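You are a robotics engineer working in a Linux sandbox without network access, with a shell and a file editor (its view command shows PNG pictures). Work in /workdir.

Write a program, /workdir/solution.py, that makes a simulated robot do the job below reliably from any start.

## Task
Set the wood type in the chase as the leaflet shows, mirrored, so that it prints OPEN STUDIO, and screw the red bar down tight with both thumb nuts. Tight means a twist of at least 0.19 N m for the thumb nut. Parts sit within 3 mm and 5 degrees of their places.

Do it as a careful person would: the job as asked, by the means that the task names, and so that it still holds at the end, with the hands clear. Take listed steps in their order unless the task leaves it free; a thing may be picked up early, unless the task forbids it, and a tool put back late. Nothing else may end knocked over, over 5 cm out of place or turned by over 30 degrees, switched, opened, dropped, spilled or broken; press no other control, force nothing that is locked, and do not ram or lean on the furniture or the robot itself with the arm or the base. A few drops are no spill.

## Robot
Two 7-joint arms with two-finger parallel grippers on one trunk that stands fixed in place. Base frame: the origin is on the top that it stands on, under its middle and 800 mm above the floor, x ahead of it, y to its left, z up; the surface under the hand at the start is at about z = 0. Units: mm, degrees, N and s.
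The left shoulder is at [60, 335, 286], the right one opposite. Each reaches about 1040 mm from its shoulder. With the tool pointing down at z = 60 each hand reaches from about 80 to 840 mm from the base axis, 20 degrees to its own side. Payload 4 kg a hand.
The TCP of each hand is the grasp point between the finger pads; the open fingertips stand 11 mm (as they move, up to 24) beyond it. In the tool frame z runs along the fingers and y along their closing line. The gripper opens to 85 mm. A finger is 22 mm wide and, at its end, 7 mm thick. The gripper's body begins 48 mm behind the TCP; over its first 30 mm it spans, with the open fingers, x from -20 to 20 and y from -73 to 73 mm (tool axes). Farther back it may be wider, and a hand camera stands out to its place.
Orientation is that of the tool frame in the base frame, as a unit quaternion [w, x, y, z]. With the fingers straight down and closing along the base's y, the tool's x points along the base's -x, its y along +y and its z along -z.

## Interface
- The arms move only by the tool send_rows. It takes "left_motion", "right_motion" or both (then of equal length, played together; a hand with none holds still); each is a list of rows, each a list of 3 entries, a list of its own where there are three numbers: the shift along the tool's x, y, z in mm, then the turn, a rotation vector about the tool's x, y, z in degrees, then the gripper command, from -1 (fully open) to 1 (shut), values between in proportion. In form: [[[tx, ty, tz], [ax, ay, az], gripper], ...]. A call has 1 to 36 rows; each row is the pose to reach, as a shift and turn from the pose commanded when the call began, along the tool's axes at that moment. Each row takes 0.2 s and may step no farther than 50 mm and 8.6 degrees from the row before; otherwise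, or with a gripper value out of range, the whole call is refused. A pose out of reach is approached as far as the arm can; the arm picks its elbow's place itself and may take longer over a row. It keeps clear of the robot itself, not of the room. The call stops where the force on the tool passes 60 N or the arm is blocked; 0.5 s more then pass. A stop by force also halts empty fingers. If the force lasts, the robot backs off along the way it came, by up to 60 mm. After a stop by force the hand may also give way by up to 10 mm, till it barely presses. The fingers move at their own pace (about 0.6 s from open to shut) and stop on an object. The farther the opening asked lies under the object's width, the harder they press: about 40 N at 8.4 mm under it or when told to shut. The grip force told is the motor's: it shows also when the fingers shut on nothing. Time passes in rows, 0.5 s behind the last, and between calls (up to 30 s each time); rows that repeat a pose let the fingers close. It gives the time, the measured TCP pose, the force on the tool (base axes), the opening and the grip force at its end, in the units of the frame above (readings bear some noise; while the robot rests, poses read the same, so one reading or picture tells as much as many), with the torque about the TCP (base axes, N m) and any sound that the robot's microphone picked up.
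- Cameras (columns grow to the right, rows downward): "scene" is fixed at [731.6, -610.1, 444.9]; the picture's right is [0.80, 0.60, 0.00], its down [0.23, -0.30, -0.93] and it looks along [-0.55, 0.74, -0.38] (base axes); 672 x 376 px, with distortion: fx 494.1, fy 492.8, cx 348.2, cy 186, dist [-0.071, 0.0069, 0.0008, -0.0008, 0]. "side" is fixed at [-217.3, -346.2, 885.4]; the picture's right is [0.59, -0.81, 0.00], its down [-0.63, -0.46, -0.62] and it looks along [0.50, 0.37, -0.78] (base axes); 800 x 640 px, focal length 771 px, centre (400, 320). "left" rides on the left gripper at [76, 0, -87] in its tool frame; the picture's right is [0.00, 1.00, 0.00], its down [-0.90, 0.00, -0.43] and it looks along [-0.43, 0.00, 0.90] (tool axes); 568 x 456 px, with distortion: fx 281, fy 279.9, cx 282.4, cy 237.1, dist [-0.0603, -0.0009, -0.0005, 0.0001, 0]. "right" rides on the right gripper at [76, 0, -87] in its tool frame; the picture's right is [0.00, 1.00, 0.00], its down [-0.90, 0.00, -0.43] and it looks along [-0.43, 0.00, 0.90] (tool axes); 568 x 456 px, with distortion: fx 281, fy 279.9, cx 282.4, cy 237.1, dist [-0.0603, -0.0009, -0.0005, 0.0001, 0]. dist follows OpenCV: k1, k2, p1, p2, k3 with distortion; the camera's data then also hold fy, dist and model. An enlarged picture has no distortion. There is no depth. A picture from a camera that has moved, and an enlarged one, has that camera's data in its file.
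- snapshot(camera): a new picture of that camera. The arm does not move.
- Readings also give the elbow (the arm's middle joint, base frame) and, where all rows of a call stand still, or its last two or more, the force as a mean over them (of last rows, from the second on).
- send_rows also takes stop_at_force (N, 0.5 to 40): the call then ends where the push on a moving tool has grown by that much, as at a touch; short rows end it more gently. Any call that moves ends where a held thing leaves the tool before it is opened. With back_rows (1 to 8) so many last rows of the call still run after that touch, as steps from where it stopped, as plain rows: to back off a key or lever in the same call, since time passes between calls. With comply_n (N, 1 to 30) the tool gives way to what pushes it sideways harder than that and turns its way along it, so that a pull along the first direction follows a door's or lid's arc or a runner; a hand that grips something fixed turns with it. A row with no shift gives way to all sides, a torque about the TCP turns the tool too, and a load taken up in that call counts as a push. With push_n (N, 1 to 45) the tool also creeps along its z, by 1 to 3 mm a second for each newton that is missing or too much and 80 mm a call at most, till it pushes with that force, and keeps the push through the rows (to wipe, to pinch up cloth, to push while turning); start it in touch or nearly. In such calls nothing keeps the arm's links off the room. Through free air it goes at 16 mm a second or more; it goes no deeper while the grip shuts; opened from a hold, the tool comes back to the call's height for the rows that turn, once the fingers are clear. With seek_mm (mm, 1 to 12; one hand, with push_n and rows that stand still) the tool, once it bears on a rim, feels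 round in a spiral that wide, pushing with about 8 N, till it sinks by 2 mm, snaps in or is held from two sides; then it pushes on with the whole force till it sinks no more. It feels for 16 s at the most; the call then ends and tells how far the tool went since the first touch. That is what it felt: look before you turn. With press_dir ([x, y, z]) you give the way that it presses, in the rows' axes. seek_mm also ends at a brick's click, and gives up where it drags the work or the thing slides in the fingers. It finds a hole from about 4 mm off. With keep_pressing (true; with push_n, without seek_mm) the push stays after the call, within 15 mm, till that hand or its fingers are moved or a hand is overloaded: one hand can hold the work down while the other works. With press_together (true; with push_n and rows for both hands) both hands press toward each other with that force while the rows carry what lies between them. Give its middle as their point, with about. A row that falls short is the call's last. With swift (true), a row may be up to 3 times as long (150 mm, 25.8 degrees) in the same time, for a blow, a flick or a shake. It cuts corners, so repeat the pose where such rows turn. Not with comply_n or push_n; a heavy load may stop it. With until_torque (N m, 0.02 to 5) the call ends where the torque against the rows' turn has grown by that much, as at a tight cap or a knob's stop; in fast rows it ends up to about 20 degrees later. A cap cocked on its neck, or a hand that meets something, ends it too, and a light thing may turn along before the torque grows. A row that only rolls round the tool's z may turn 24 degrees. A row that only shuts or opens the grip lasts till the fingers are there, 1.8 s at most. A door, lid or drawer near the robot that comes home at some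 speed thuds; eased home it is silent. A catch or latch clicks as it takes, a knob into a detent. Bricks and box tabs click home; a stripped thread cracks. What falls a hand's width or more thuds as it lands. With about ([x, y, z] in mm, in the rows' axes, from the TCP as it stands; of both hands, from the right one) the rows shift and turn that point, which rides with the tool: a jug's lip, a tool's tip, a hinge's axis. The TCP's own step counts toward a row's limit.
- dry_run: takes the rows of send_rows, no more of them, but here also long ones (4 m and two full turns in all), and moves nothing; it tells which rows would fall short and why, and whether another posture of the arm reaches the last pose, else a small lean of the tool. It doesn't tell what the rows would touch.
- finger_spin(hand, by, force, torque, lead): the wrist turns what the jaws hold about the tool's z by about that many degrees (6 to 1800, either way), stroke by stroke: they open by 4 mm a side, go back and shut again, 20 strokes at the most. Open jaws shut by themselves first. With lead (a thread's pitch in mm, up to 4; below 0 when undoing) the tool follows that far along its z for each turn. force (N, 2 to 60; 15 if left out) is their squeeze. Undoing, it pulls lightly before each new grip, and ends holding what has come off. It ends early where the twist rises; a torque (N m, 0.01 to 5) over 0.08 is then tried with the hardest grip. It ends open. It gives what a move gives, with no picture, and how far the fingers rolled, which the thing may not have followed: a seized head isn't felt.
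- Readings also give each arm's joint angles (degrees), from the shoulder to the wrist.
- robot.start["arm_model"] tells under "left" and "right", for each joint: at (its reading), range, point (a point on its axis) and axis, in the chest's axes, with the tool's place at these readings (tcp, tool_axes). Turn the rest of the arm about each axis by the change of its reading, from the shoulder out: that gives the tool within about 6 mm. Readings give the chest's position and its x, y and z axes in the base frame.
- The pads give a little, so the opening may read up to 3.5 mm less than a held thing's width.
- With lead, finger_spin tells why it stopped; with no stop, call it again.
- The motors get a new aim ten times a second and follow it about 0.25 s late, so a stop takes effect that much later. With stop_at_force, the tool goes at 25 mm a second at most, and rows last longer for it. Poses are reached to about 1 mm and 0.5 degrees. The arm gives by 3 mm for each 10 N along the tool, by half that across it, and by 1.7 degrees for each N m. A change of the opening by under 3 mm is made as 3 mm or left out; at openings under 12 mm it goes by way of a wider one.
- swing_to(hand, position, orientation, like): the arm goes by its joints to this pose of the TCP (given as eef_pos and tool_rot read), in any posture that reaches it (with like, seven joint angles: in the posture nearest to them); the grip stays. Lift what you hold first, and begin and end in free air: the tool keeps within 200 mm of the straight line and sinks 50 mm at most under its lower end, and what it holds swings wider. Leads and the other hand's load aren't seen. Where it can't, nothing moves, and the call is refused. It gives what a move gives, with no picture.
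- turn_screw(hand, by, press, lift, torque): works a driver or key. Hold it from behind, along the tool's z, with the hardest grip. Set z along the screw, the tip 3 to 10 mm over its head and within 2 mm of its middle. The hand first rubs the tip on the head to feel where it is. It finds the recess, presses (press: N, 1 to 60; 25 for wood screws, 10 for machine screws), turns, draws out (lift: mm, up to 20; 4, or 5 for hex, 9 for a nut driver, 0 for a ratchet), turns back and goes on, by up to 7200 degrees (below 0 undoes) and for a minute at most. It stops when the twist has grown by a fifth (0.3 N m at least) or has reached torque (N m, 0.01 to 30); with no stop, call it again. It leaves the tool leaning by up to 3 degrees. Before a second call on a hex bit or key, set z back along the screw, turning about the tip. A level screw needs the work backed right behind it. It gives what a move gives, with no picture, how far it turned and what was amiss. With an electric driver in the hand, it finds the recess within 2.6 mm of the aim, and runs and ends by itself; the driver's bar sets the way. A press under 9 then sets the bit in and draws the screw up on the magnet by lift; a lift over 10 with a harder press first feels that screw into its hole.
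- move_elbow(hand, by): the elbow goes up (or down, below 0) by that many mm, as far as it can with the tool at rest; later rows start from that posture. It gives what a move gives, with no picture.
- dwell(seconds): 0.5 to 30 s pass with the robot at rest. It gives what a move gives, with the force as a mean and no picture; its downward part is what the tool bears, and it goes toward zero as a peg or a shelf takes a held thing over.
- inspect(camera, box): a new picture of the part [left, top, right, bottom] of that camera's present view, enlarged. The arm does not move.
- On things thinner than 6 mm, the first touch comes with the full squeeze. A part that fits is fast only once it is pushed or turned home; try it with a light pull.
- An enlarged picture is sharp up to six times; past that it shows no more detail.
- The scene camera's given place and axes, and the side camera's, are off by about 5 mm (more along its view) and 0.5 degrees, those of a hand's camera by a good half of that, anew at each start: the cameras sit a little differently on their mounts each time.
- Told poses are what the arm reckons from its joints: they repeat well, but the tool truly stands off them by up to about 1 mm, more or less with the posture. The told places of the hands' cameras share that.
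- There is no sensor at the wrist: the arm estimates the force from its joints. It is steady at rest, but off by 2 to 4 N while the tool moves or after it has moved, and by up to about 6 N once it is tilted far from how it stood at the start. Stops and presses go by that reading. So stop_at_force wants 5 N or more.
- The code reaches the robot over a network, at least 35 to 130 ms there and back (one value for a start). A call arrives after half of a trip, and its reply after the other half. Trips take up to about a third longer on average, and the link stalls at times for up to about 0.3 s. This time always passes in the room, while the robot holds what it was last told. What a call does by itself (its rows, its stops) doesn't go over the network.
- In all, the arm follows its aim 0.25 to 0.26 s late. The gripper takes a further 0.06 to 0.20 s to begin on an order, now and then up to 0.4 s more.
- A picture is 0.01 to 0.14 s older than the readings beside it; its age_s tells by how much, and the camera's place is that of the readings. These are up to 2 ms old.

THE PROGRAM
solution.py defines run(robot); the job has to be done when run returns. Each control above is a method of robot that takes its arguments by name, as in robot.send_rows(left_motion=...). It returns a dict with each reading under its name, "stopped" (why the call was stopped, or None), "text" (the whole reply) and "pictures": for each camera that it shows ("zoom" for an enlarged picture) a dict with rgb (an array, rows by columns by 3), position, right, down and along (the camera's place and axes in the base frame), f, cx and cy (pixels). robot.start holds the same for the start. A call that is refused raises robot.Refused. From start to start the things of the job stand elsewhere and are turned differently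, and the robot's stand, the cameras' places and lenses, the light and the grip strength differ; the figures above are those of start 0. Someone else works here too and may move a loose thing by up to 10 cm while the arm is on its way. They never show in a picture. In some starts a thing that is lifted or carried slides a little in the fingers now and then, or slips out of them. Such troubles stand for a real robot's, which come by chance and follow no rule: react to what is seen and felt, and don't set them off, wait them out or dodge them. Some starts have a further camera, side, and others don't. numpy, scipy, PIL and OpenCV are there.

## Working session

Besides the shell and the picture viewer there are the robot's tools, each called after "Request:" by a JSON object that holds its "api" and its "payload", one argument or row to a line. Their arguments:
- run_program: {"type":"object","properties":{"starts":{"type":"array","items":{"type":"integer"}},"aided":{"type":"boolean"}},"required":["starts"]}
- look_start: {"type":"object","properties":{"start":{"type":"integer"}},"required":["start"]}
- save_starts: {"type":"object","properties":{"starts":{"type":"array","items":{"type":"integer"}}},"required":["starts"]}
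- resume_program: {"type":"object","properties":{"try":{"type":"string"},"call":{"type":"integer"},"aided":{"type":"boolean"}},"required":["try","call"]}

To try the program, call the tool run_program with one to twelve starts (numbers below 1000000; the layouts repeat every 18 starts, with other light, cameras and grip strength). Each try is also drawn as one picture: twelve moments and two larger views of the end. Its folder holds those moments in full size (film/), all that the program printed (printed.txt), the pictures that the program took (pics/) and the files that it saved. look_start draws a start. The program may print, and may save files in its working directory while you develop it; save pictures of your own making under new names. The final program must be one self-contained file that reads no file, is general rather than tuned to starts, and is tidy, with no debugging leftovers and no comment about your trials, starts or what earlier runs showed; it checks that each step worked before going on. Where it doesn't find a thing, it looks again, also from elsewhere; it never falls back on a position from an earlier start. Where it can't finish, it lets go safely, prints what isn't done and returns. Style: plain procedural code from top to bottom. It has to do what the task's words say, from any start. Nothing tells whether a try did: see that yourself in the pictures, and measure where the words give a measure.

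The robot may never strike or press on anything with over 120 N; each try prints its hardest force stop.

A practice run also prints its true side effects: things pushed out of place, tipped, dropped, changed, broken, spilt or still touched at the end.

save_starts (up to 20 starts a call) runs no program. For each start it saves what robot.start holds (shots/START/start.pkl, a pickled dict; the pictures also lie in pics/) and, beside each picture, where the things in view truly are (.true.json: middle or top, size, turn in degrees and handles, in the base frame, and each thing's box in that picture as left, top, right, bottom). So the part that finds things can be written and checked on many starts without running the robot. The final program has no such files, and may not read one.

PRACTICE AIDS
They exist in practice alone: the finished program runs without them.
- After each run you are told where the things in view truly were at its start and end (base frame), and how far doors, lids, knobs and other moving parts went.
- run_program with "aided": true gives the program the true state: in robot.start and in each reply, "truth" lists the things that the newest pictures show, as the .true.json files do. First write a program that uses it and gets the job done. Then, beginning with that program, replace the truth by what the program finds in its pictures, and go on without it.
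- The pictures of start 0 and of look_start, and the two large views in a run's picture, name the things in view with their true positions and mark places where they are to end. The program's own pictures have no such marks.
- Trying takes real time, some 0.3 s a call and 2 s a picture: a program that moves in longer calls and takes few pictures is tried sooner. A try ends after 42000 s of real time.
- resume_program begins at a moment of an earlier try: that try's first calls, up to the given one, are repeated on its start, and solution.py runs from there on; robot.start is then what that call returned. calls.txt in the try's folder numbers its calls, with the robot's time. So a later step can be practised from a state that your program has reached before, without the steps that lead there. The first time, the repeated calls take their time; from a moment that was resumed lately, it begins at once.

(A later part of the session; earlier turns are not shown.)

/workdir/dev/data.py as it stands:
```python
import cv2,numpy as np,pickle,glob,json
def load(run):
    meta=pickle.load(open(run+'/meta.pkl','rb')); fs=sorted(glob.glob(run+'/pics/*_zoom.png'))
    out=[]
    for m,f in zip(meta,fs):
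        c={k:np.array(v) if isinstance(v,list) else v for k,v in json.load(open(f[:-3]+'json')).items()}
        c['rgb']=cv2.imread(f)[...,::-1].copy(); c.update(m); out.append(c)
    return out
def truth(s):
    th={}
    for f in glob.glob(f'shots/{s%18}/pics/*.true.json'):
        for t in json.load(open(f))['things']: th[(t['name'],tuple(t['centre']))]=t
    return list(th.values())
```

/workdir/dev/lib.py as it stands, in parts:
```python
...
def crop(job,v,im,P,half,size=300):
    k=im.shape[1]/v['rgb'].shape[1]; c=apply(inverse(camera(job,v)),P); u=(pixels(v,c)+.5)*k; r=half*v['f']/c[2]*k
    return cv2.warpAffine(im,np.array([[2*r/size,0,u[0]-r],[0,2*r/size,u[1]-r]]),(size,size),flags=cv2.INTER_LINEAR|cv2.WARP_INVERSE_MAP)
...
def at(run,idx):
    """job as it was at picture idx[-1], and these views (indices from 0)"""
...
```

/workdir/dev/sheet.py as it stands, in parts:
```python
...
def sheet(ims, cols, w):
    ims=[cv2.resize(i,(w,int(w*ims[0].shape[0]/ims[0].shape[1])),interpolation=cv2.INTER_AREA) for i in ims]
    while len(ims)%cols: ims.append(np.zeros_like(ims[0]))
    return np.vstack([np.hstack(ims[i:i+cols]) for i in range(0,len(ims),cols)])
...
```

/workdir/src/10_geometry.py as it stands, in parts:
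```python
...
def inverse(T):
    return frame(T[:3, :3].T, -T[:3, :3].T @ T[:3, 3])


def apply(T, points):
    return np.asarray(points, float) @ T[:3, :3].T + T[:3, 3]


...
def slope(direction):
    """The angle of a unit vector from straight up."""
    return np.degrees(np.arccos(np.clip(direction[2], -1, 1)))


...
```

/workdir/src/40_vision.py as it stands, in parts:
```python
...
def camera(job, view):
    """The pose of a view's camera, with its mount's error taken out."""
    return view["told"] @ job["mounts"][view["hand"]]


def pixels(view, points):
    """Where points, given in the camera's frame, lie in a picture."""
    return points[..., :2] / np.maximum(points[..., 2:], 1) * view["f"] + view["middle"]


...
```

```bash
cd /workdir && cat src/70_plan.py src/80_hands.py
```

```text
# ---------------------------------------------------------------- planning

def grasps(kind, pose):
    """The ways to grip a part as it lies, the best first: a cost, the tool's pose in the part's frame and the width."""
    low, high = part_boxes(kind)[0]
    down, ways = -pose[2, :3], []
    axes = [(turn(Z, yaw) @ Y, Z) for yaw in range(0, 360, 30 if kind == "nut" else 90)] + [(Z, X), (-Z, X)]
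    for closing, first in axes:
        across = np.cross(closing, first)
        inward = max((first, -first, across, -across), key=lambda axis: axis @ down + 0.3 * abs(axis[2]))
        width, height = (min(np.abs(axis) @ size, max(size)) for axis, size in ((closing, SIZES[kind]), (inward, high - low)))
        if width > 60 or abs(closing @ down) > 0.7:
            continue
        middle = (low + high) / 2 * (1 - np.abs(closing))
        deep = {"bar": 3.5, "nut": height / 2 + 2.5}.get(kind, height / 2)
        depths = sorted({deep, (deep + 3.5) / 2, 3.5}, reverse=True)
        for tilt, depth, aside in product((0, 12, -12, 24, -24, 35, -35, 45, -45, 55, -55), depths, (0, 3.5, -3.5, 7, -7)):
            approach = turn(closing, tilt) @ inward
            tip = middle + (depth - height / 2) * inward + aside * np.cross(closing, inward)
            if approach @ down > 0.5:
                grasp = frame(np.c_[np.cross(closing, approach), closing, approach], tip) @ shift(z=-finger_tip(width))
                ways.append((abs(tilt) / 10 + 3 * (deep - depth) / deep + abs(aside) / 5, grasp, width))
    return sorted(ways, key=lambda way: way[0])


def pick_opening(job, hand, balls, tool, width):
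    """The opening with which a hand can come to a grip and lift from it, or None."""
    if posture(job, hand, tool) is None or posture(job, hand, tool @ shift(z=-HOVER)) is None:
        return None
    for opening, margin in ((width + 16, 2.5), (width + 8, 1.2)):
        stages = [(tool @ shift(z=-back), opening) for back in (0, 15, 35, HOVER)] + [(shift(z=up) @ tool, width) for up in (0, 20, LIFT)]
        if all(clearance(job, balls, T, hand_boxes(gap)) > margin for T, gap in stages):
            return opening
    return None


def slot_goals(job, part, slot):
    """The ways of a part into its slot: its pose when lowered, its pose when let go, the shift that presses it home,
    and how far it may drop from there. There are none if it doesn't fit between its neighbours.
    """
    kind, pose, toward = slot["kind"], slot["pose"], np.array([1, slot["side"], 0])
    landing, release, press, drop = pose, pose, 0 * Z, 0.7
    if kind == "strip":
        landing, release = shift(-30) @ pose @ frame(turn(Z, 18)), shift(-20) @ pose
    elif kind == "bar":
        drop = STUDS[0, 2] - 2
    elif kind == "nut":
        landing = release = shift(z=STUDS[0, 2] - SIZES["bar"][2] - 5.7) @ pose
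    else:
        half, back = np.array(SIZES[kind])[[1, 0]] / 2, np.zeros(3)
        points = np.vstack([apply(inverse(job["chase"]) @ T, box_surface(low, high, 4)) for T, low, high in solids(job, part)])
        points = points[:, :2] - pose[:2, 3]
        for k in (0, 1):
            lane = points[np.abs(points[:, 1 - k]) < half[1 - k] - 4, k]
            low, high = lane[lane < 0].max(initial=-99) + half[k], lane[lane >= 0].min(initial=99) - half[k]
            spare = min((high - low) / 2, 1.6)
            if spare < 0.3:
                return []
            back[k] = np.clip(-1.6 * toward[k], low + spare, high - spare)
        landing, press, drop = frame(p=back) @ pose, 1.0 * toward, 10.5
        release = pose if slot["side"] else shift(y=back[1]) @ pose
    return [(job["chase"] @ landing @ S, job["chase"] @ release @ S, job["chase"][:3, :3] @ press, drop) for S in spins(kind)]


def standing_things(job, but, height):
    """The obstacles above a height, without the robot's."""
    balls = obstacles(job, HANDS[0], but)
    return balls[(balls[:, 2] > height) & (balls[:, 3] < 10)]


def open_goals(job, part, near, faces):
    """Goals, as for a slot, that lay a part with one of these sides up on open, level ground that both hands reach."""
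    things = KDTree(standing_things(job, part, BOARD + 1)[:, :2])
    places = [place for place in grid(360, 20) + (350, 0, 0)
              if 230 < place[0] < 480 and all(290 < norm(place[:2] - (60, y)) < 680 for y in (-335, 335))]
    goals, used = [], []
    for place in sorted(places, key=lambda place: norm(place - near) + norm(place - job["chase"][:3, 3])):
        if len(used) < 4 and all(norm(place - other) > 70 for other in used) and not over_chase(job, frame(p=place)):
            count = len(goals)
            for face in faces:
                for pose in lying(part["kind"], face, place, range(0, 360, 45), ground(job, place[None])):
                    points = outline(part["kind"], pose)
                    under = ground(job, points + 0.15 * (points - pose[:3, 3]))
                    if np.ptp(under) == 0 and things.query(points[:, :2])[0].min() > 27:
                        goals.append((pose, pose, 0 * Z, 0.7))
            used += [place] * (len(goals) > count)
    return goals


def quarter_turns(kind, R):
    """How many quarter turns a part is from upright. The jaws can only roll the strip by way of standing it on end."""
    if kind == "strip":
        return (1, 2, 0)[np.abs(R[2, :3]).argmax()]
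    return round(slope(R[:3, 2] if kind in FACED else np.abs(R[:3, 2])) / 90)


def goal_groups(job, part, slot, pose):
    """The goals for a part that lay like this, best first: its slot, then open ground with it ever less upright."""
    kind = part["kind"]
    if slot is not None:
        yield True, slot_goals(job, part, slot)
    for turns in range(quarter_turns(kind, pose) + 1):
        yield False, open_goals(job, part, pose[:3, 3], [face for face in FACES if quarter_turns(kind, face) == turns])


def lowering(job, hand, balls, held, goal, final, margin):
    """The tool's poses that lower what it holds to a goal and press it home, as low as the fingers allow; or None."""
    landing, release, press, most = goal
    tools = [T @ inverse(held["pose"]) for T in (landing, release)]
    steepest = 56 if not final else 4 if held["kind"] in ("nut", "bar") else 16
    if (slope(-tools[0][:3, 2]) > steepest or final and held["kind"] == "nut" and norm(held["pose"][:2, 3]) > 1.5
            or any(posture(job, hand, shift(z=up) @ tools[0]) is None for up in (0, HOVER))):
        return None
    lowest = None
    for drop in (most + HOVER, most + 20, *np.arange(most, 0.6, -0.7)):
        if any(clearance(job, balls, shift(z=drop) @ T, hand_boxes(held["width"] + more)) < margin for T in tools for more in (0, 6)):
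            break
        lowest = drop
    if lowest is None or lowest > most:
        return None
    return shift(z=lowest) @ tools[0], frame(p=press + lowest * Z) @ tools[1]


def plan(job, part, slot):
    """How to move a part toward its slot, or with no slot out of the way: the hand, grasp, width and opening; or None."""
    kind, pose = part["kind"], part["pose"]
    balls = {hand: obstacles(job, hand, part) for hand in HANDS}
    ways = [(cost, hand, grasp, width) for cost, grasp, width in grasps(kind, pose) for hand in HANDS
            if all(hand != other or apart(pose @ grasp, T)[0] > 9 or apart(pose @ grasp, T)[1] > 8 for other, T in job["failed"])]
    openings = {}
    for final, goals in goal_groups(job, part, slot, pose):
        found = []
        for number, (cost, hand, grasp, width) in enumerate(ways):
            if found and cost > found[0][0] + 0.01:
                break
            held = {"kind": kind, "pose": inverse(grasp), "width": width}
            tool = pose @ grasp
            if number not in openings:
                openings[number] = pick_opening(job, hand, balls[hand], tool, width)
            for goal in sorted(goals, key=lambda goal: apart(goal[0], pose)[1]) if openings[number] else []:
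                tools = lowering(job, hand, balls[hand], held, goal, final, 1.5)
                if tools is not None:
                    angles = [joint_angles(job, hand), posture(job, hand, tool), posture(job, hand, tools[0])]
                    travel = np.abs(np.diff(angles, axis=0)).max(1).sum() + 150 * (tool_pose(job, hand)[2, 3] > 280)
                    found.append((cost, travel, (hand, grasp, width, openings[number])))
                    break
        if found:
            note("   plan", kind, "final" if final else "staged", found[0][0], len(found))
            return min(found, key=lambda entry: entry[1])[2]
    return None


# ---------------------------------------------------------------- handling

def rise(job, hand, height=LIFT):
    straight(job, hand, shift(z=height) @ tool_pose(job, hand), 15)


def feel(job, hand, goal, force=7, step=3):
    """Moves slowly toward a pose till the tool meets something. Gives how far it stays short."""
    straight(job, hand, goal, step, stop_at_force=force)
    return apart(tool_pose(job, hand), goal)[0]


def reach_for(job, part, hand, grasp, opening):
    """Brings the open fingers round a part, after a last look at it. Tells whether they got there."""
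    marks, others = MARKS[part["kind"]], screens(job, part)
    use(job, hand)
    if not go(job, hand, part["pose"] @ grasp @ shift(z=-HOVER), opening):
        return False
    views = [close_up(job, hand, part["pose"][:3, 3], view_radius(part["kind"]))]
    pose = refit(job, views, marks, part["pose"], others, LEVEL)
    note("   reach", part["kind"], hand, match(job, views, marks, pose, others), (pose - part["pose"])[:2, 3], opening)
    if match(job, views, marks, pose, others) < 0.5:
        return False
    part["pose"] = pose
    settle(job, hand, pose @ grasp @ shift(z=-HOVER))
    if feel(job, hand, pose @ grasp, 8, 5) > 1.5:
        straight(job, hand, pose @ grasp @ shift(z=-HOVER))
        return False
    settle(job, hand, pose @ grasp)
    return True


def pick_up(job, part, hand, grasp, width, opening):
    """Grips a part and lifts it. Tells whether the fingers have shut on it."""
    if reach_for(job, part, hand, grasp, opening):
        set_fingers(job, hand, SHUT)
        note("   gripped", width, finger_gap(job, hand), job["reading"][hand + "_force"])
        if -4.5 < finger_gap(job, hand) - width < 2.5:
            job["held"] = {"hand": hand, "part": part, "kind": part["kind"], "pose": inverse(grasp), "width": width}
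            lose(part)
            rise(job, hand)
            return True
        set_fingers(job, hand, opening)
        straight(job, hand, tool_pose(job, hand) @ shift(z=-HOVER))
    job["failed"].append((hand, part["pose"] @ grasp))
    return False


def holding(job):
    return finger_gap(job, job["held"]["hand"]) > job["held"]["width"] - 6


def load_pose(job):
    return tool_pose(job, job["held"]["hand"]) @ job["held"]["pose"]


def follow_load(job, view):
    """Fits anew how the part in the hand lies, since it may slide and turn between the pads."""
    held = job["held"]
    tool, marks = tool_pose(job, held["hand"]), MARKS[held["kind"]]
    slid = [tool @ shift(z=z) @ frame(turn(Y, angle)) @ held["pose"] for z in (-3, 0, 3, 6, 9) for angle in range(-24, 25, 4)]
    guesses = load_pose(job), best_of(job, [view], marks[:300], slid, grid(7, 1, [tool[:3, 0]]), 0.7)[1]
    fits = [refine(job, [view], marks, guess, (), (0.1, 0.1, 0.7, 100, 0.7, 0.3), (1.5, 1, 0.7, 0.5), tool[:3, :3]) for guess in guesses]
    scores = [match(job, [view], marks, pose) - doubt for pose, doubt in zip(fits, (0, 0.08))]
    note("   load", np.array(scores), show(inverse(tool) @ fits[np.argmax(scores)] @ inverse(held["pose"])))
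    if max(scores) > 0.5:
        held["pose"] = inverse(tool) @ fits[np.argmax(scores)]


def look_ahead(job, goal):
    """From beside a goal, takes a look at the part in the hand and at what lies about the goal."""
    hand, radius = job["held"]["hand"], view_radius(job["held"]["kind"])
    view = close_up(job, hand, (goal[:3, 3] + load_pose(job)[:3, 3]) / 2, radius + 10)
    follow_load(job, view)
    if over_chase(job, goal):
        half = np.array(SIZES[job["held"]["kind"]]) / 2 + 1
        view["solids"].append((load_pose(job), -half, half))
        follow_chase(job, [view])
        for part in known_parts(job):
            if over_chase(job, part["pose"]) and in_sight(job, [view], part):
                marks, others = MARKS[part["kind"]], screens(job, part)
                fits = [refine(job, [view], marks, part["pose"], others, (0.5, 0.5, 100, 100, 100, 0.5), reaches)
                        for reaches in ((1, 0.7, 0.5), (4, 2.5, 1.5, 1, 0.7, 0.5))]
                scores = [match(job, [view], marks, pose, others) - doubt for pose, doubt in zip(fits, (0, 0.05))]
                if scores[1] > scores[0]: note("   neighbour", part["kind"], np.array(scores), show(inverse(part["pose"]) @ fits[1]))
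                if max(scores) > 0.6:
                    part["pose"] = fits[np.argmax(scores)]


def choose_goal(job, slot, lay, margin):
    """Where the part in the hand goes: whether into its slot, and the tool's poses for that; or None."""
    held = job["held"]
    balls = obstacles(job, held["hand"])
    for final, goals in goal_groups(job, held["part"], slot, lay):
        for goal in sorted(goals, key=lambda goal: apart(goal[0], load_pose(job))[1]):
            tools = lowering(job, held["hand"], balls, held, goal, final, margin)
            if tools is not None:
                return final, *tools
    return None


def let_go(job):
    """Opens the fingers a little and lifts them clear. The part is then thought to lie under where it was held."""
    held, pose = job["held"], load_pose(job)
    points = outline(held["kind"], pose)
    held["part"]["pose"] = shift(z=-max((points[:, 2] - ground(job, points)).min(), 0)) @ pose
    if not holding(job):
        note("   SLIPPED", held["kind"], pose[:3, 3])
        lose(held["part"])
    job["held"] = None
    set_fingers(job, held["hand"], held["width"] + 6)
    rise(job, held["hand"])


def set_down_here(job):
    """Lowers the part in the hand till it touches, and lets it go."""
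    hand, points = job["held"]["hand"], outline(job["held"]["kind"], load_pose(job))
    if holding(job):
        feel(job, hand, shift(z=-points[:, 2].min()) @ tool_pose(job, hand))
    let_go(job)


def lower(job, landing):
    """Lowers the part in the hand, taking aim just above the type's height. Tells whether it got all the way down."""
    held = job["held"]
    hand, bottom = held["hand"], outline(held["kind"], landing @ held["pose"])[:, 2].min()
    entry = shift(z=FLOOR + SIZES["O"][2] + 3 - bottom) @ landing
    if not straight(job, hand, shift(z=LIFT) @ landing) or feel(job, hand, entry, step=5) > 2.5:
        return False
    settle(job, hand, entry)
    short = feel(job, hand, landing, step=2.5)
    note("   landing", held["kind"], (tool_pose(job, hand) - landing)[:3, 3], job["reading"][hand + "_force"])
    return short < 2.5


def put_down(job, slot):
    """Carries the part in the hand into its slot, or else to open ground. Tells whether it is a nut, held on its stud."""
    hand, lay = job["held"]["hand"], load_pose(job)
    for attempt, aside in enumerate([(0, 0), (0, 0), (0.5, 0.6), (-0.5, -0.6), (0, 0), (0, 0), (0, 0)]):
        if attempt == 4 and slot is not None:
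            slot = None
            reopen(job)
        aim = choose_goal(job, slot, lay, 1) if holding(job) else None
        if aim is None:
            break
        above = shift(z=LIFT) @ aim[1]
        if not any(holding(job) and go(job, hand, frame(p=-back * above[:3, 0] * (1, 1, 0)) @ above) for back in (45, 0)):
            slot = None
            continue
        look_ahead(job, aim[1] @ job["held"]["pose"])
        way = choose_goal(job, slot, lay, 0.5)
        if way is None or max(apart(way[1], aim[1])) > 25:
            continue
        final, landing, release = way
        if lower(job, shift(*aside) @ landing) and holding(job):
            if final and job["held"]["kind"] == "nut":
                return True
            if final:
                feel(job, hand, shift(*aside, tool_pose(job, hand)[2, 3] - landing[2, 3]) @ release, 15)
            let_go(job)
            return False
        if holding(job):
            job["room"] = job["room"] if final else np.vstack([job["room"], (*load_pose(job)[:2, 3], 15)])
            rise(job, hand, above[2, 3] - tool_pose(job, hand)[2, 3])
    if holding(job):
        go(job, hand, lay @ inverse(job["held"]["pose"]))
    set_down_here(job)
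    return False


def spin(job, hand, part, slot):
    """Screws down the nut between the fingers, by four turns or till it is tight, and lifts the fingers clear."""
    before = tool_pose(job, hand)
    job["reading"] = job["robot"].finger_spin(hand=hand, by=1500, force=15, torque=TIGHT, lead=PITCH)
    sunk = before[2, 3] - tool_pose(job, hand)[2, 3]
    note("   spin", job["reading"]["stopped"], job["reading"].get("fingers rolled"), job["reading"].get("sound"), sunk)
    slot["tight"] = "rose to the torque" in (job["reading"]["stopped"] or "")
    part.update(pose=shift(z=-sunk) @ part["pose"], sure=False)
    set_fingers(job, hand, SIZES["nut"][0] + 14)
    rise(job, hand)
    go(job, hand, shift(z=LIFT) @ before)


def move(job, part, slot):
    """Takes a part toward its slot, or with no slot out of the way. Tells whether there was a way to try."""
    way = plan(job, part, slot)
    if way is not None and pick_up(job, part, *way) and put_down(job, slot):
        part["pose"], job["held"] = load_pose(job), None
        spin(job, way[0], part, slot)
    return way is not None


def free_pose(job, poses, opening, but=None):
    """A hand and one of the poses, such that the hand can come down into it; the hand at work first. Or None."""
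    for hand in sorted(HANDS, key=lambda hand: tool_pose(job, hand)[2, 3]):
        balls = obstacles(job, hand, but)
        for T in sorted(poses, key=lambda T: apart(T, tool_pose(job, hand))[1]):
            if all(posture(job, hand, S) is not None and clearance(job, balls, S, hand_boxes(opening)) > 1
                   for S in (T, T @ shift(z=-20), T @ shift(z=-HOVER))):
                return hand, T
    return None


def point_at(job, part, tips, yaw):
    """Brings shut fingers to 4 mm above the first of some points at a part that they can reach. Gives the hand, or None."""
    for tip in tips:
        way = free_pose(job, [frame(turn(Z, yaw + more) @ DOWN, tip) @ shift(z=-finger_tip(SHUT)) for more in (0, 180)], SHUT, part)
        if way is not None:
            hand, start = way[0], shift(z=4) @ way[1]
            use(job, hand)
            if go(job, hand, shift(z=HOVER) @ start, SHUT):
                settle(job, hand, shift(z=HOVER) @ start)
                if feel(job, hand, start, 7, 5) < 2:
                    settle(job, hand, start)
                    return hand
                rise(job, hand)
            break
    return None


def nudge(job, hand, offset):
    """Moves the tool gently by an offset, or till it meets something."""
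    short = feel(job, hand, frame(p=offset) @ tool_pose(job, hand), 6, 1)
    note("   stroke", offset, short, job["reading"][hand + "_force"])


def top_of(part, place):
    """The point on top of a part at which a fingertip comes down over a place."""
    points = outline(part["kind"], part["pose"])
    distances = norm(points[:, :2] - place[:2], axis=1)
    return (*place[:2], points[distances < distances.min() + 11, 2].max())


def push(job, part, direction, travel):
    """Pushes a part in the chase home with shut fingers: down on its highest end, or from behind."""
    points, middle = outline(part["kind"], part["pose"]), part["pose"][:3, 3]
    if direction[2] < 0:
        tips = [top_of(part, middle + k * (points[points[:, 2].argmax()] - middle)) for k in (0.75, 0.6, 0)]
        hand, legs = point_at(job, part, tips, heading(job["chase"])), [(travel + 7) * direction]
    else:
        back = ((middle - points) @ direction).max() + 3
        gap = back - SIZES[part["kind"]][np.abs(direction @ part["pose"][:3, :3]).argmax()] / 2
        tip = (*(middle - (back + 11) * direction)[:2], FLOOR + 4)
        hand = point_at(job, part, [tip], np.degrees(np.arctan2(direction[1], direction[0])))
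        legs = [-4 * Z, (gap + travel + 1) * direction, -5 * direction]
    if hand is not None:
        for leg in legs:
            nudge(job, hand, leg)
        rise(job, hand)
        part.update(pose=frame(p=travel * direction) @ part["pose"], sure=False)


def drag(job, part):
    """Draws a part a little toward the most open side, with shut fingers pressing on its top."""
    things = KDTree(standing_things(job, part, 1)[:, :2])
    points, middle = outline(part["kind"], part["pose"]), part["pose"][:3, 3]
    yaw = max(range(0, 360, 15), key=lambda yaw: sum(
        things.query((points + way * turn(Z, yaw) @ X)[:, :2])[0].min() for way in (5, 15, 25)))
    direction = turn(Z, yaw) @ X
    hand = point_at(job, part, [top_of(part, middle + ahead * direction) for ahead in (0, 3, 6, 9)], yaw + 90)
    if hand is not None:
        nudge(job, hand, -9 * Z)
        send(job, hand, [tool_pose(job, hand)] * 5, push_n=8)
        straight(job, hand, frame(p=25 * direction) @ tool_pose(job, hand), 1.5, push_n=8)
        rise(job, hand)
        part.update(pose=frame(p=20 * direction) @ part["pose"], sure=False)


def screw(job, part, slot):
    """Puts the fingers round a nut that sits on its stud, and screws it on."""
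    place, width = part["pose"][:3, 3], SIZES["nut"][0]
    part["pose"] = frame(p=place)
    poses = [frame(turn(Z, yaw) @ DOWN, place - 2.5 * Z) @ shift(z=-finger_tip(width)) for yaw in range(0, 360, 45)]
    way = free_pose(job, poses, width + 10, part)
    if way is not None and reach_for(job, part, way[0], inverse(part["pose"]) @ way[1], width + 10):
        spin(job, way[0], part, slot)
```

```bash
cd /workdir && cat src/90_run.py dev/debug.py dev/lib.py dev/mkresume.py dev/brief.py dev/lg.sh dev/sub.py
```

```text
# ---------------------------------------------------------------- the job

def prepare(job):
    """Surveys the work place, calibrates the hands' cameras and finds the things. Tells whether that worked."""
    for hand in HANDS:
        rise(job, hand, 350 - tool_pose(job, hand)[2, 3])
    for hand in sorted(HANDS, key=lambda hand: -SIDE[hand] * tool_pose(job, hand)[1, 3]):
        park(job, hand)
    for offset in OFFSETS:
        views = survey(job, offset)
        job["chase"] = find_chase(job, [[view for view in views if view["hand"] == hand] for hand in HANDS])
        if job["chase"] is None:
            continue
        job["room"] = standing_points(job, views[::4])
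        landmarks = find_landmarks(job, views)
        close = [view for hand in HANDS for view in circle_round(job, hand, landmarks)]
        if landmarks and calibrate(job, views + close, landmarks):
            job["chase"] = find_chase(job, [views + close])
            if job["chase"] is not None:
                note("chase", show(job["chase"]))
                find_parts(job, views, work_cells())
                clear_room(job, views[::4])
                return True
    return False


def slack(job, part, slot):
    """The direction in which a part that lies almost in its slot still has to be pushed, and how far; or None."""
    offset, angle = misfit(job, part, slot)
    if slot["kind"] == "nut" or slot["pushes"] > 3 or angle > 12 or abs(offset[1]) > 6 or not -30 < offset[0] < 3:
        return None
    if slot["kind"] == "bar":
        return (-Z, offset[2]) if norm(offset[:2]) < 2.6 and (offset[2] > 1.2 or angle > 1.5) else None
    now, home = (outline(slot["kind"], pose) for pose in (inverse(job["chase"]) @ part["pose"], slot["pose"]))
    for way, allowed in ((X, 1.5), (slot["side"] * Y, 1.1)):
        if (home @ way).min() - (now @ way).min() > allowed + 0.3 * slot["pushes"] and abs(offset[2]) < 1.6:
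            return job["chase"][:3, :3] @ way, max(-offset @ way, 0) + 0.4 * slot["pushes"]
    return None


def strays(job, but):
    """The parts that lie in the chase, but in no slot."""
    return [part for part in known_parts(job) if part is not but and over_chase(job, part["pose"])
            and not on_stud(job, part["kind"], part["pose"]) and not any(sits(job, part, slot) for slot in job["slots"])]


def make_room(job, part, slot):
    """Takes away a loose neighbour that keeps the fingers from a part, or else drags the part itself into the open."""
    points = KDTree(outline(part["kind"], part["pose"]))
    gaps = [np.inf if other is part or other["pose"] is None or over_chase(job, other["pose"])
            else points.query(outline(other["kind"], other["pose"]))[0].min() for other in job["parts"]]
    if plan({**job, "parts": [other for other, gap in zip(job["parts"], gaps) if gap > 45]}, part, slot) is not None:
        for k in np.argsort(gaps):
            if gaps[k] <= 45 and (not examine(job, job["parts"][k]) or move(job, job["parts"][k], None)):
                return
    drag(job, part)
    job["failed"].clear()


def look_for(job, part, slot):
    """Searches for a lost part: round where it was last, and the next time everywhere."""
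    place, part["place"], offset = part["place"], None, OFFSETS[slot["steps"] % 3]
    if place is not None:
        return search(job, place, 170, offset)
    search(job, np.zeros(3), np.inf, offset)
    slot["steps"] += 3
    job["false"].clear()


def advance(job, slot):
    """Looks at the part that belongs in a slot, and does the next thing that it needs."""
    part = part_for(job, slot)
    note(slot["kind"], "step", slot["steps"], None if part["pose"] is None else part["pose"][:3, 3])
    if part["pose"] is None:
        return look_for(job, part, slot)
    if not examine(job, part) or finished(job, slot):
        return
    lag, seated = slack(job, part, slot), sits(job, part, slot)
    if over_chase(job, part["pose"]): note("   misfit", *misfit(job, part, slot))
    if lag is not None:
        slot["pushes"] += 1
        push(job, part, *lag)
    elif seated and (slot["tight"] or slot["kind"] != "nut"):
        slot["done"] = True
    elif on_stud(job, part["kind"], part["pose"]):
        screw(job, part, slot)
    elif strays(job, part):
        stray = strays(job, part)[0]
        if examine(job, stray) and any(stray is other for other in strays(job, part)) and not move(job, stray, None):
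            make_room(job, stray, None)
    elif not slot_goals(job, part, slot) and not over_chase(job, part["pose"]):
        reopen(job)
    elif not move(job, part, slot):
        make_room(job, part, slot)


def fill_slots(job):
    """Works on the first slot that isn't finished, till all are. Tells whether they are."""
    while True:
        slot = next((slot for slot in job["slots"] if not finished(job, slot)), None)
        if slot is None or slot["steps"] >= 16:
            return slot is None
        slot["steps"] += 1
        advance(job, slot)


def run(robot):
    slots = make_slots()
    job = {"robot": robot, "reading": robot.start, "slots": slots,
           "parts": [{"kind": slot["kind"], "pose": None, "sure": False, "place": None} for slot in slots],
           "chase": None, "room": np.zeros((0, 3)), "held": None, "false": [], "failed": [],
           "mounts": {hand: np.eye(4) for hand in HANDS}, "opening": {hand: OPEN for hand in HANDS}}
    job["lenses"] = {hand: inverse(tool_pose(job, hand)) @ camera_pose(robot.start["pictures"][hand]) for hand in HANDS}
    try:
        if prepare(job) and fill_slots(job):
            for part in job["parts"]:
                part["sure"] = False
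            fill_slots(job)
        for hand in HANDS:
            park(job, hand)
    except robot.Refused as refusal:
        print("A move was refused:", refusal)
        if job["held"] is not None:
            set_down_here(job)
    left = [slot["kind"] for slot in slots if not finished(job, slot)]
    print("Not done: " + ", ".join(left) if left else "The type is set and both nuts are tight.")


# ---- dev only
import pickle as _pickle
np.set_printoptions(precision=2, suppress=True, linewidth=250, legacy="1.25")
_META, _JOB = [], {}
_LOG = open("log.txt", "w")
def note(*a): print("[%.0f #%d]" % (_JOB["job"]["reading"]["time"], len(_META)) if _JOB else "", *[round(float(x), 2) if isinstance(x, (float, np.floating)) else x for x in a], flush=True, file=_LOG)
def show(T): return np.r_[T[:3, 3], turn_vector(T[:3, :3])]
_photograph = photograph
def photograph(job, hand, box):
    _JOB["job"] = job
    v = _photograph(job, hand, box)
    _META.append(dict(hand=hand, tool=tool_pose(job, hand), opening=finger_gap(job, hand), tag="wide" if box[2] - box[0] > 567 else "tile" if box[1] == 45 and box[3] == 252 else "close", q={h: joint_angles(job, h) for h in HANDS},
                      parts=[dict(p) for p in job["parts"]], chase=job["chase"], mounts=dict(job["mounts"]), room=job["room"].astype(np.float32) if len(_META) % 10 == 0 else None, held=job["held"] and dict(job["held"])))
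    _pickle.dump(_META, open("meta.pkl", "wb"))
    return v
_send = send
def send(job, hand, poses, opening=None, **options):
    _JOB["job"] = job
    ok = _send(job, hand, poses, opening, **options)
    r = job["reading"]; extra = [l[:160] for l in r["text"].splitlines() if not l.startswith(("left_", "right_", "time", "chest", "right joints", "left joints", "stopped"))]
    if not ok or extra: note("  send", hand, (r["stopped"] or "")[:75], extra, "F", r[hand + "_force"], "off %.1f %.1f" % apart(tool_pose(job, hand), poses[-1]))
    return ok
_route = route
def route(job, hand, goal):
    r = _route(job, hand, goal)
    if r is None: note("  no route", hand, show(tool_pose(job, hand)), show(goal), joint_angles(job, hand))
    return r
import glob,sys,time,pickle,json
sys.path.insert(0,'/workdir/dev')
for _f in sorted(glob.glob('/workdir/src/*.py')): exec(compile(open(_f).read(),_f,'exec'))
np.set_printoptions(precision=2,suppress=True,linewidth=200)
from data import load,truth
from sheet import sheet
RUNS={int(r.split('start')[1]):r for r in glob.glob('/workdir/runs/01[012]_start*')}
def kind_of(name):
    if name.startswith('letter'): return name.split()[1].upper()
    return name.split()[-1]
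_MARKS=MARKS
def offline(s):
    job=dict(marks=_MARKS,mounts={h:np.eye(4) for h in HANDS})
    views=[]
    for p in load(RUNS[s]):
        v=make_view(p,p['hand'],p['tool'],p['opening']); v['rgb']=p['rgb']; v['tag']=p['tag']; v['q']=p['q']; v['tool']=p['tool']; views.append(v)
    return job,views
def true_chase(s):
    c=[t for t in truth(s) if 'strip' in t['name']][0]['centre']; return shift(c[0]-63-68.5,c[1],12)
def true_pose(t): return frame(turn(Z,t['yaw']),t['centre'])
def overlay(job,v,things,k=1,solids=[]):
    im=cv2.resize(v['rgb'][...,::-1],None,fx=k,fy=k,interpolation=cv2.INTER_CUBIC)
    for kind,pose in things:
        m=shown_marks(job,v,job['marks'][kind],pose,solids); m=m[m[:,15]==0]
        for p in pixels(v,apply(inverse(camera(job,v))@pose,m[:,:3])): cv2.circle(im,tuple((((p+.5)*k-.5)*16).astype(int)),12,(0,255,0),-1,cv2.LINE_AA,4)
    return im
def crop(job,v,im,P,half,size=300):
    k=im.shape[1]/v['rgb'].shape[1]; c=apply(inverse(camera(job,v)),P); u=(pixels(v,c)+.5)*k; r=half*v['f']/c[2]*k
    return cv2.warpAffine(im,np.array([[2*r/size,0,u[0]-r],[0,2*r/size,u[1]-r]]),(size,size),flags=cv2.INTER_LINEAR|cv2.WARP_INVERSE_MAP)
CELLS=grid(600,64)+(280,20,0); CELLS=CELLS[abs(CELLS[:,0]-280)<270]
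VERBOSE=[False]
def note(*a):
    if VERBOSE[0]: print(*[round(float(x),2) if isinstance(x,(float,np.floating)) else x for x in a],flush=True)
def show(T): return np.r_[T[:3,3],turn_vector(T[:3,:3])]
KINDS=[*LINES[0],*LINES[1],'strip','bar','nut','nut']
def from_run(run,upto=None):
    """job (state at the last picture) and views of a run"""
    data=load(run); last=data[-1 if upto is None else upto]; s=int(run.split('start')[1])
    start=pickle.load(open('/workdir/shots/%d/start.pkl'%(s%18),'rb'))
    class R: pass
    R.start=start
    job=dict(marks=_MARKS,mounts=last['mounts'],chase=last['chase'],parts=[dict(kind=k,pose=None,sure=False) for k in KINDS],false=[],held=None,robot=R,reading=start,room=np.zeros((0,3)))
    views=[]
    for p in data:
        v=make_view(p,p['hand'],p['tool'],p['opening']); v.update({k:p[k] for k in ('rgb','tag','q','tool','parts','held','chase')}); views.append(v)
        for y in (-335,335): v['solids'].append((frame(p=(60,y,286)),-np.r_[42,42,286],np.full(3,42)))
    return job,views,s
def true_parts(s):
    out=[]
    for t in truth(s):
        k=kind_of(t['name']) if 'centre' in t else None
        if k in KINDS: out.append((k,np.array(t['centre']),t['yaw']))
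    return out
_META={}
def at(run,idx):
    """job as it was at picture idx[-1], and these views (indices from 0)"""
    if run not in _META: _META[run]=pickle.load(open(run+'/meta.pkl','rb')),sorted(glob.glob(run+'/pics/*_zoom.png'),key=lambda f:int(f.split('/')[-1].split('_')[0]))
    meta,fs=_META[run]; last=meta[idx[-1]]; s=int(run.split('start')[1])
    start=pickle.load(open('/workdir/shots/%d/start.pkl'%(s%18),'rb'))
    class R: pass
    R.start=start
    job=dict(marks=_MARKS,mounts=last['mounts'],chase=last['chase'],parts=[dict(p) for p in last['parts']],false=[],failed=[],held=last['held'] and dict(last['held']),robot=R,reading=dict(start),room=np.float64(next((m['room'] for m in meta[idx[-1]::-1] if m.get('room') is not None),np.zeros((0,3)))),slots=make_slots())
    q=Rotation.from_matrix(last['tool'][:3,:3]).as_quat(); h=last['hand']
    job['reading'].update({h+'_eef_pos':last['tool'][:3,3],h+'_tool_rot':[q[3],*q[:3]],h+'_finger_gap':last['opening'],**{a+'_joint angles':last['q'][a] for a in HANDS}})
    views=[]
    for i in idx:
        p={k:np.array(v) if isinstance(v,list) else v for k,v in json.load(open(fs[i][:-3]+'json')).items()}; p['rgb']=cv2.imread(fs[i])[...,::-1].copy(); m=meta[i]
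        v=make_view(p,m['hand'],m['tool'],m['opening']); v.update(rgb=p['rgb'],tool=m['tool'],tag=m['tag']); views.append(v)
    return job,views
"""mkresume.py run idx [python to edit job]: builds solution.py that goes on from the state at picture idx"""
exec(open('/workdir/dev/lib.py').read())
import base64,zlib,os
run,idx=sys.argv[1],int(sys.argv[2]); job,_=at(run,[idx]); st=job['robot'].start
m=_META[run][0][0]; p={k:np.array(v) if isinstance(v,list) else v for k,v in json.load(open(_META[run][1][0][:-3]+'json')).items()}
own=pickle.load(open('/workdir/shots/%s/start.pkl'%run.split('start')[1],'rb'))
start={'arm_model':own['arm_model'],'pictures':{h:{k:v for k,v in own['pictures'][h].items() if k!='rgb'} for h in HANDS}}
j0=dict(reading=own); lenses={h:inverse(tool_pose(j0,h))@camera_pose(own['pictures'][h]) for h in HANDS}
for slot in job['slots']: slot['done']=slot['kind']!='nut' and any(sits(job,p,slot) for p in job['parts'])
S={k:job[k] for k in('slots','parts','chase','room','mounts')}; S.update(lenses=lenses,start=start)
open('tmp/res_state.py','w').write('''
import base64 as _b, zlib as _z
_S = _pickle.loads(_z.decompress(_b.b64decode(%r)))
class _Proxy:
    def __init__(self, robot): self._r, self.start = robot, _S["start"]
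    def __getattr__(self, name): return getattr(self._r, name)
def run(robot):
    job = {**_S, "robot": _Proxy(robot), "reading": robot.dwell(seconds=0.5), "held": None, "false": [], "failed": []}
    job["opening"] = {h: min(finger_gap(job, h), 85) for h in HANDS}
    _JOB["job"] = job
%s
    note("result", fill_slots(job))
'''%(base64.b64encode(zlib.compress(pickle.dumps(S))),'\n'.join('    '+l for l in (sys.argv[3] if len(sys.argv)>3 else '').splitlines())))
os.system('./build.sh tmp/res_state.py')
"""brief.py run...: what was unusual in a run's printout"""
import sys,re,glob,os
for run in sys.argv[1:]:
  for d in sorted(glob.glob('runs/'+run+'*')):
    L=open((d+"/log.txt" if os.path.exists(d+"/log.txt") else d+"/printed.txt")).read().splitlines(); out=[]; steps=0
    for l in L:
        t=re.sub(r'\s+',' ',re.sub(r'^\[(\d+) #(\d+)\]',r'#\2',l)); w=t.split()
        if len(w)<2: continue
        if 'step' in w: steps+=1
        k=w[1]; keep=False
        if not l.startswith('['): keep=True
        elif k in('send','no','SLIPPED',"stroke","neighbour",'spin'): keep=True
        elif k=='plan': keep='staged' in t
        elif k=='recognise': keep=w[2]!=w[4] or float(w[5])<0.72
        elif k=='reach': keep=float(w[4])<0.6
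        elif k=='load':
            n=[float(x) for x in re.findall(r'-?\d+\.\d*',t)]; keep=max(n[:2])<0.6 or max(abs(x) for x in n[2:])>2
        elif k=='gripped': keep=abs(float(w[2])-float(w[3]))>1.5
        elif len(w)>3 and w[2]=='step': keep='None' in t or int(w[3])>4
        elif k=='found': keep=steps>0
        if keep: out.append(t[:150].replace('the force on the tool changed by as much as was asked','force').replace('stopped in row','row'))
    print('==',d,steps,'steps',L[-2][:12] if len(L)>1 else ''); print('\n'.join(out))
#!/bin/bash
# lg.sh run from-pattern lines [exclude]
awk "/$2/{f=1} f" runs/$1/log.txt | sed -E 's/ +/ /g; s/the force on the tool changed by as much as/force/; s/\[ /[/g; s/ \]/]/g' | grep -v -E "${4:- chase|recheck}" | cut -c1-150 | head -$3
def sub(f,a,b):
    s=open(f).read(); assert a in s,(f,a); open(f,'w').write(s.replace(a,b))
def cut(f,a,b,new):
    s=open(f).read(); i=s.index(a); j=s.index(b,i) if b else len(s); open(f,'w').write(s[:i]+new+s[j:])
```

```bash
cd /workdir && dev/lg.sh 023_start39 "nut step 1" 120 " chase|recheck" | cut -c1-130; cat dev/sheet.py
```

```text
[1143 #157] nut step 1 [364.59 -160.29 15.5]
[1159 #159] recognise nut as nut 0.84 0.8 [0.01 -0.02 0.25 -0. -0. 119.64] 0
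[1159 #159] plan nut final 0.0 21
[1163 #160] reach nut right 0.81 [0.03 -0.43] 42
[1176 #160] gripped 26 24.0 [-0.9, -2.8, 1.6]
[1180 #161] load [0.64 0.54] [-0.34 1.27 0.08 -0. 0.05 -0.]
[1190 #161] landing nut [-0.67 -0.54 -0.61] [-2.0, -4.4, 0.8]
[1252 #161] spin None 880.0 None 2.1
[1256 #161] no route right [191.4 56.5 99.9 75.95 -162.68 0.54] [191.7 57.7 101.2 -173.65 -46.97 -0.] [97.2 33.5 37.7 111.2 -28.3 
[1256 #161] nut step 2 [192.05 56.49 32.49]
[1257 #161] no route right [191.2 56.4 99.7 75.95 -162.68 0.72] [420. -570. 300. 127.28 127.28 0.] [97.2 33.6 37.7 111.2 -28.4 45.
[1288 #164] misfit [-0.18 -0.09 4.66] 0.56
[1290 #165] reach nut right 0.74 [0.33 -0.06] 36
[1364 #165] spin None 900.0 None 2.7
[1374 #165] nut step 3 [192.04 57.48 29.46]
[1381 #167] misfit [-0.18 0.17 2.06] 0.3
[1383 #168] reach nut right 0.74 [-0.03 0.19] 36
[1426 #168] spin the twist at the wrist rose to the torque asked for 389.0 None 1.8
[1434 #168] nut step 4 [191. 57.53 27.76]
[1437 #170] misfit [-0.09 0.09 0.52] 0.34
[1437 #170] nut step 1 [287.01 408.94 15.5]
[1446 #172] recognise nut as nut 0.79 0.78 [-0.3 -0.11 -0.21 -3.86 0.29 -135.55] 3
[1446 #172] plan nut staged 1.2 11
[1463 #173] reach nut left 0.83 [-0.07 -0.11] 34
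[1476 #173] gripped 26 26.0 [1.5, -1.3, 0.6]
[1477 #173] send left stopped in row 5 (left hand): the held thing left the tool; the commanded p [] F [3.9, -1.0, -2.7] off 0.9 0
[1477 #173] SLIPPED nut [286.35 409.4 60.87]
[1480 #173] nut step 2 None
[1490 #189] found nut 0.62 [290.11 428.6 9.95] 86
[1490 #189] nut step 3 [290.11 428.6 9.95]
[1506 #191] recognise nut as nut 0.72 0.57 [1.95 0.37 -0.52 7.53 -0. -76.66] 93
[1506 #191] plan nut staged 5.36 1
[1526 #192] reach nut right 0.53 [0.23 -2.1] 42
[1539 #192] gripped 26 0.0 [2.0, -1.8, -1.0]
[1542 #192] nut step 4 [291.91 426.91 11.2]
[1553 #194] recognise nut as nut 0.81 0.12 [3.76 -7.97 -13.38 -97.08 -15.08 57.92] 0
[1553 #194] plan nut staged 0.0 10
[1568 #195] reach nut left 0.6 [-0.17 -1.5] 42
[1581 #195] gripped 26 24.8 [2.2, -0.2, 0.0]
[1583 #195] send left stopped in row 5 (left hand): the held thing left the tool; the commanded p [] F [1.5, -1.3, 0.1] off 0.9 0.
[1583 #195] SLIPPED nut [290.91 439.87 52.07]
[1586 #195] nut step 5 None
[1593 #207] found nut 0.87 [289.14 441.56 3.73] 0
[1593 #207] nut step 6 [289.53 441.47 6.5]
[1602 #209] recognise nut as nut 0.82 0.82 [0.75 -0.22 0.23 -5.02 -8.51 24.37] 10
[1602 #209] plan nut staged 0.0 10
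[1619 #210] reach nut left 0.61 [-0.31 -1.17] 42
[1632 #210] gripped 26 26.0 [1.0, 0.4, 0.7]
[1635 #211] load [0.72 0.55] [0.77 0.25 0.07 0. 0.06 0.04]
[1646 #211] landing nut [-0.34 0.13 0.4] [1.7, -0.9, 0.6]
[1649 #211] nut step 7 [349.72 280.09 15.53]
[1652 #213] recognise nut as nut 0.78 0.54 [-1.95 -1.54 -2.13 -7.83 11.82 153.3] 10
[1652 #213] plan nut final 0.0 10
[1665 #214] reach nut right 0.69 [-2.04 -2.23] 42.0
[1678 #214] gripped 26.0 25.6 [0.5, -1.8, 0.6]
[1682 #215] load [0.44 0.49] [-6.24 -0.28 0.01 0.01 19.99 -0.04]
[1691 #215] landing nut [-0.04 0.47 -0.13] [-1.0, -1.4, 0.0]
[1716 #215] spin the grip shut on nothing 300.0 None 1.2
[1723 #215] nut step 8 [190.04 144.37 33.87]
[1738 #217] misfit [-0.35 -0.24 5.68] 0.19
[1752 #218] reach nut right 0.6 [-0.23 3.58] 36
[1766 #218] spin the grip shut on nothing 0.0 None -3.9
[1770 #218] nut step 9 [191. 149.22 37.08]
[1781 #220] recognise nut as nut 0.84 0.52 [0.94 -2.8 -10.11 11.81 10.55 -93.69] 14
[1781 #220] misfit [0.37 0.53 -0.52] 14.12
[1781 #220] plan nut final 0.92 4
[1797 #221] reach nut right 0.7 [0.67 -0.4] 34.0
[1810 #221] gripped 26.0 24.0 [-2.0, -1.4, -0.1]
[1813 #222] load [0.67 0.63] [0. 0.61 -0.05 0. -0.05 0.01]
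[1823 #222] landing nut [-0.05 1.17 0.26] [0.1, -0.1, -0.2]
[1844 #222] spin the grip shut on nothing 210.0 None 0.7
[1849 #222] nut step 10 [191.87 147.12 34.76]
[1860 #224] recognise nut as nut 0.84 0.59 [2.45 0.77 -7.52 15.04 -8.89 -104.64] 15
[1860 #224] misfit [0.68 -1.26 -0.26] 15.08
[1860 #224] plan nut final 0.92 2
[1876 #225] reach nut right 0.54 [-0.63 3.35] 34
[1888 #225] gripped 26 24.0 [-0.8, -4.5, -0.2]
[1892 #226] load [0.52 0.49] [-0.06 0.24 0.01 -0. -0.01 0.01]
[1901 #226] landing nut [-0.31 -0.26 -0.09] [-1.1, -2.0, 0.6]
[1924 #226] spin the grip shut on nothing 240.0 None 1.1
[1930 #226] nut step 11 [190.61 144.53 34.01]
[1942 #228] misfit [0.06 -0.99 5.63] 0.08
[1956 #228] nut step 12 [191.45 144.2 33.13]
[1968 #230] misfit [-0.15 -1.14 5.75] 0.2
[1982 #231] reach nut right 0.62 [0.04 3.74] 36
[2025 #231] spin the grip shut on nothing 342.0 None -5.3
[2033 #231] nut step 13 [191.42 147.76 38.55]
[2044 #233] recognise nut as nut 0.87 0.49 [0.1 -2.52 -12.2 13.26 0.17 -58.05] 13
[2044 #233] misfit [-0.13 0.07 -1.15] 12.7
[2044 #233] plan nut final 0.92 4
[2060 #234] reach nut right 0.67 [-0.87 -1.3] 34.0
[2073 #234] gripped 26.0 24.0 [0.9, -2.1, 2.8]
[2076 #235] load [0.41 0.44] [-2.58 0.06 -3. 0.01 20. -0.07]
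[2077 #235] send right stopped in row 1 (right hand): the held thing left the tool; the commanded [] F [0.2, -2.5, 0.7] off 41.3 0
[2077 #235] SLIPPED nut [224.13 164.96 80.12]
[2080 #235] nut step 14 None
[2120 #263] found nut 0.64 [164.42 176.13 18.61] 92
[2120 #263] nut step 15 [164.42 176.13 18.61]
[2139 #265] recognise nut as nut 0.63 0.56 [1.36 1.1 -1.92 8.02 -9.29 -12.03] 104
[2139 #265] nut step 16 None
import sys; sys.path.insert(0,'dev')
from data import *
def sheet(ims, cols, w):
    ims=[cv2.resize(i,(w,int(w*ims[0].shape[0]/ims[0].shape[1])),interpolation=cv2.INTER_AREA) for i in ims]
    while len(ims)%cols: ims.append(np.zeros_like(ims[0]))
    return np.vstack([np.hstack(ims[i:i+cols]) for i in range(0,len(ims),cols)])
if __name__=='__main__':
    vs=load(sys.argv[1]); cv2.imwrite('tmp/a.png',sheet([v['rgb'][...,::-1] for v in vs if v['tag']==sys.argv[2]],4,480))
    print([(v['tag'],v['rgb'].shape,round(v['f'])) for v in vs[:5]+vs[24:27]])
```

```bash
cd /workdir && cat > dev/nutpics.py <<'E'
exec(open('/workdir/dev/lib.py').read())
run=sys.argv[1]; idx=[int(a) for a in sys.argv[2:]]
ims=[]
for i in idx:
    job,(v,)=at(run,[i])
    if job['held'] is not None and job['held']['kind']=='nut': P=(v['tool']@job['held']['pose'])[:3,3]
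    else:
        c=[p['pose'][:3,3] for p in job['parts'] if p['kind']=='nut' and p['pose'] is not None]
        P=min(c,key=lambda P:norm(pixels(v,apply(inverse(camera(job,v)),P))-np.array(v['rgb'].shape[1::-1])/2))
    im=crop(job,v,v['rgb'][...,::-1].copy(),P,28,300)
    e=camera(job,v)[:3,3]-P
    cv2.putText(im,'%d el%d d%d'%(i,90-slope(e/norm(e)),norm(e)),(4,16),0,.55,(0,255,0),1); ims.append(im)
cv2.imwrite('tmp/a.png',sheet(ims,6,300))
E
python3 dev/nutpics.py runs/023_start39 157 158 159 160 162 163 164 168 169 170 171 172 189 190 191 192 193 194 207 208 209 210 211 212 213 214 215 216 217 218 219 220 221 222 223 224
```

```text
(no output)
```

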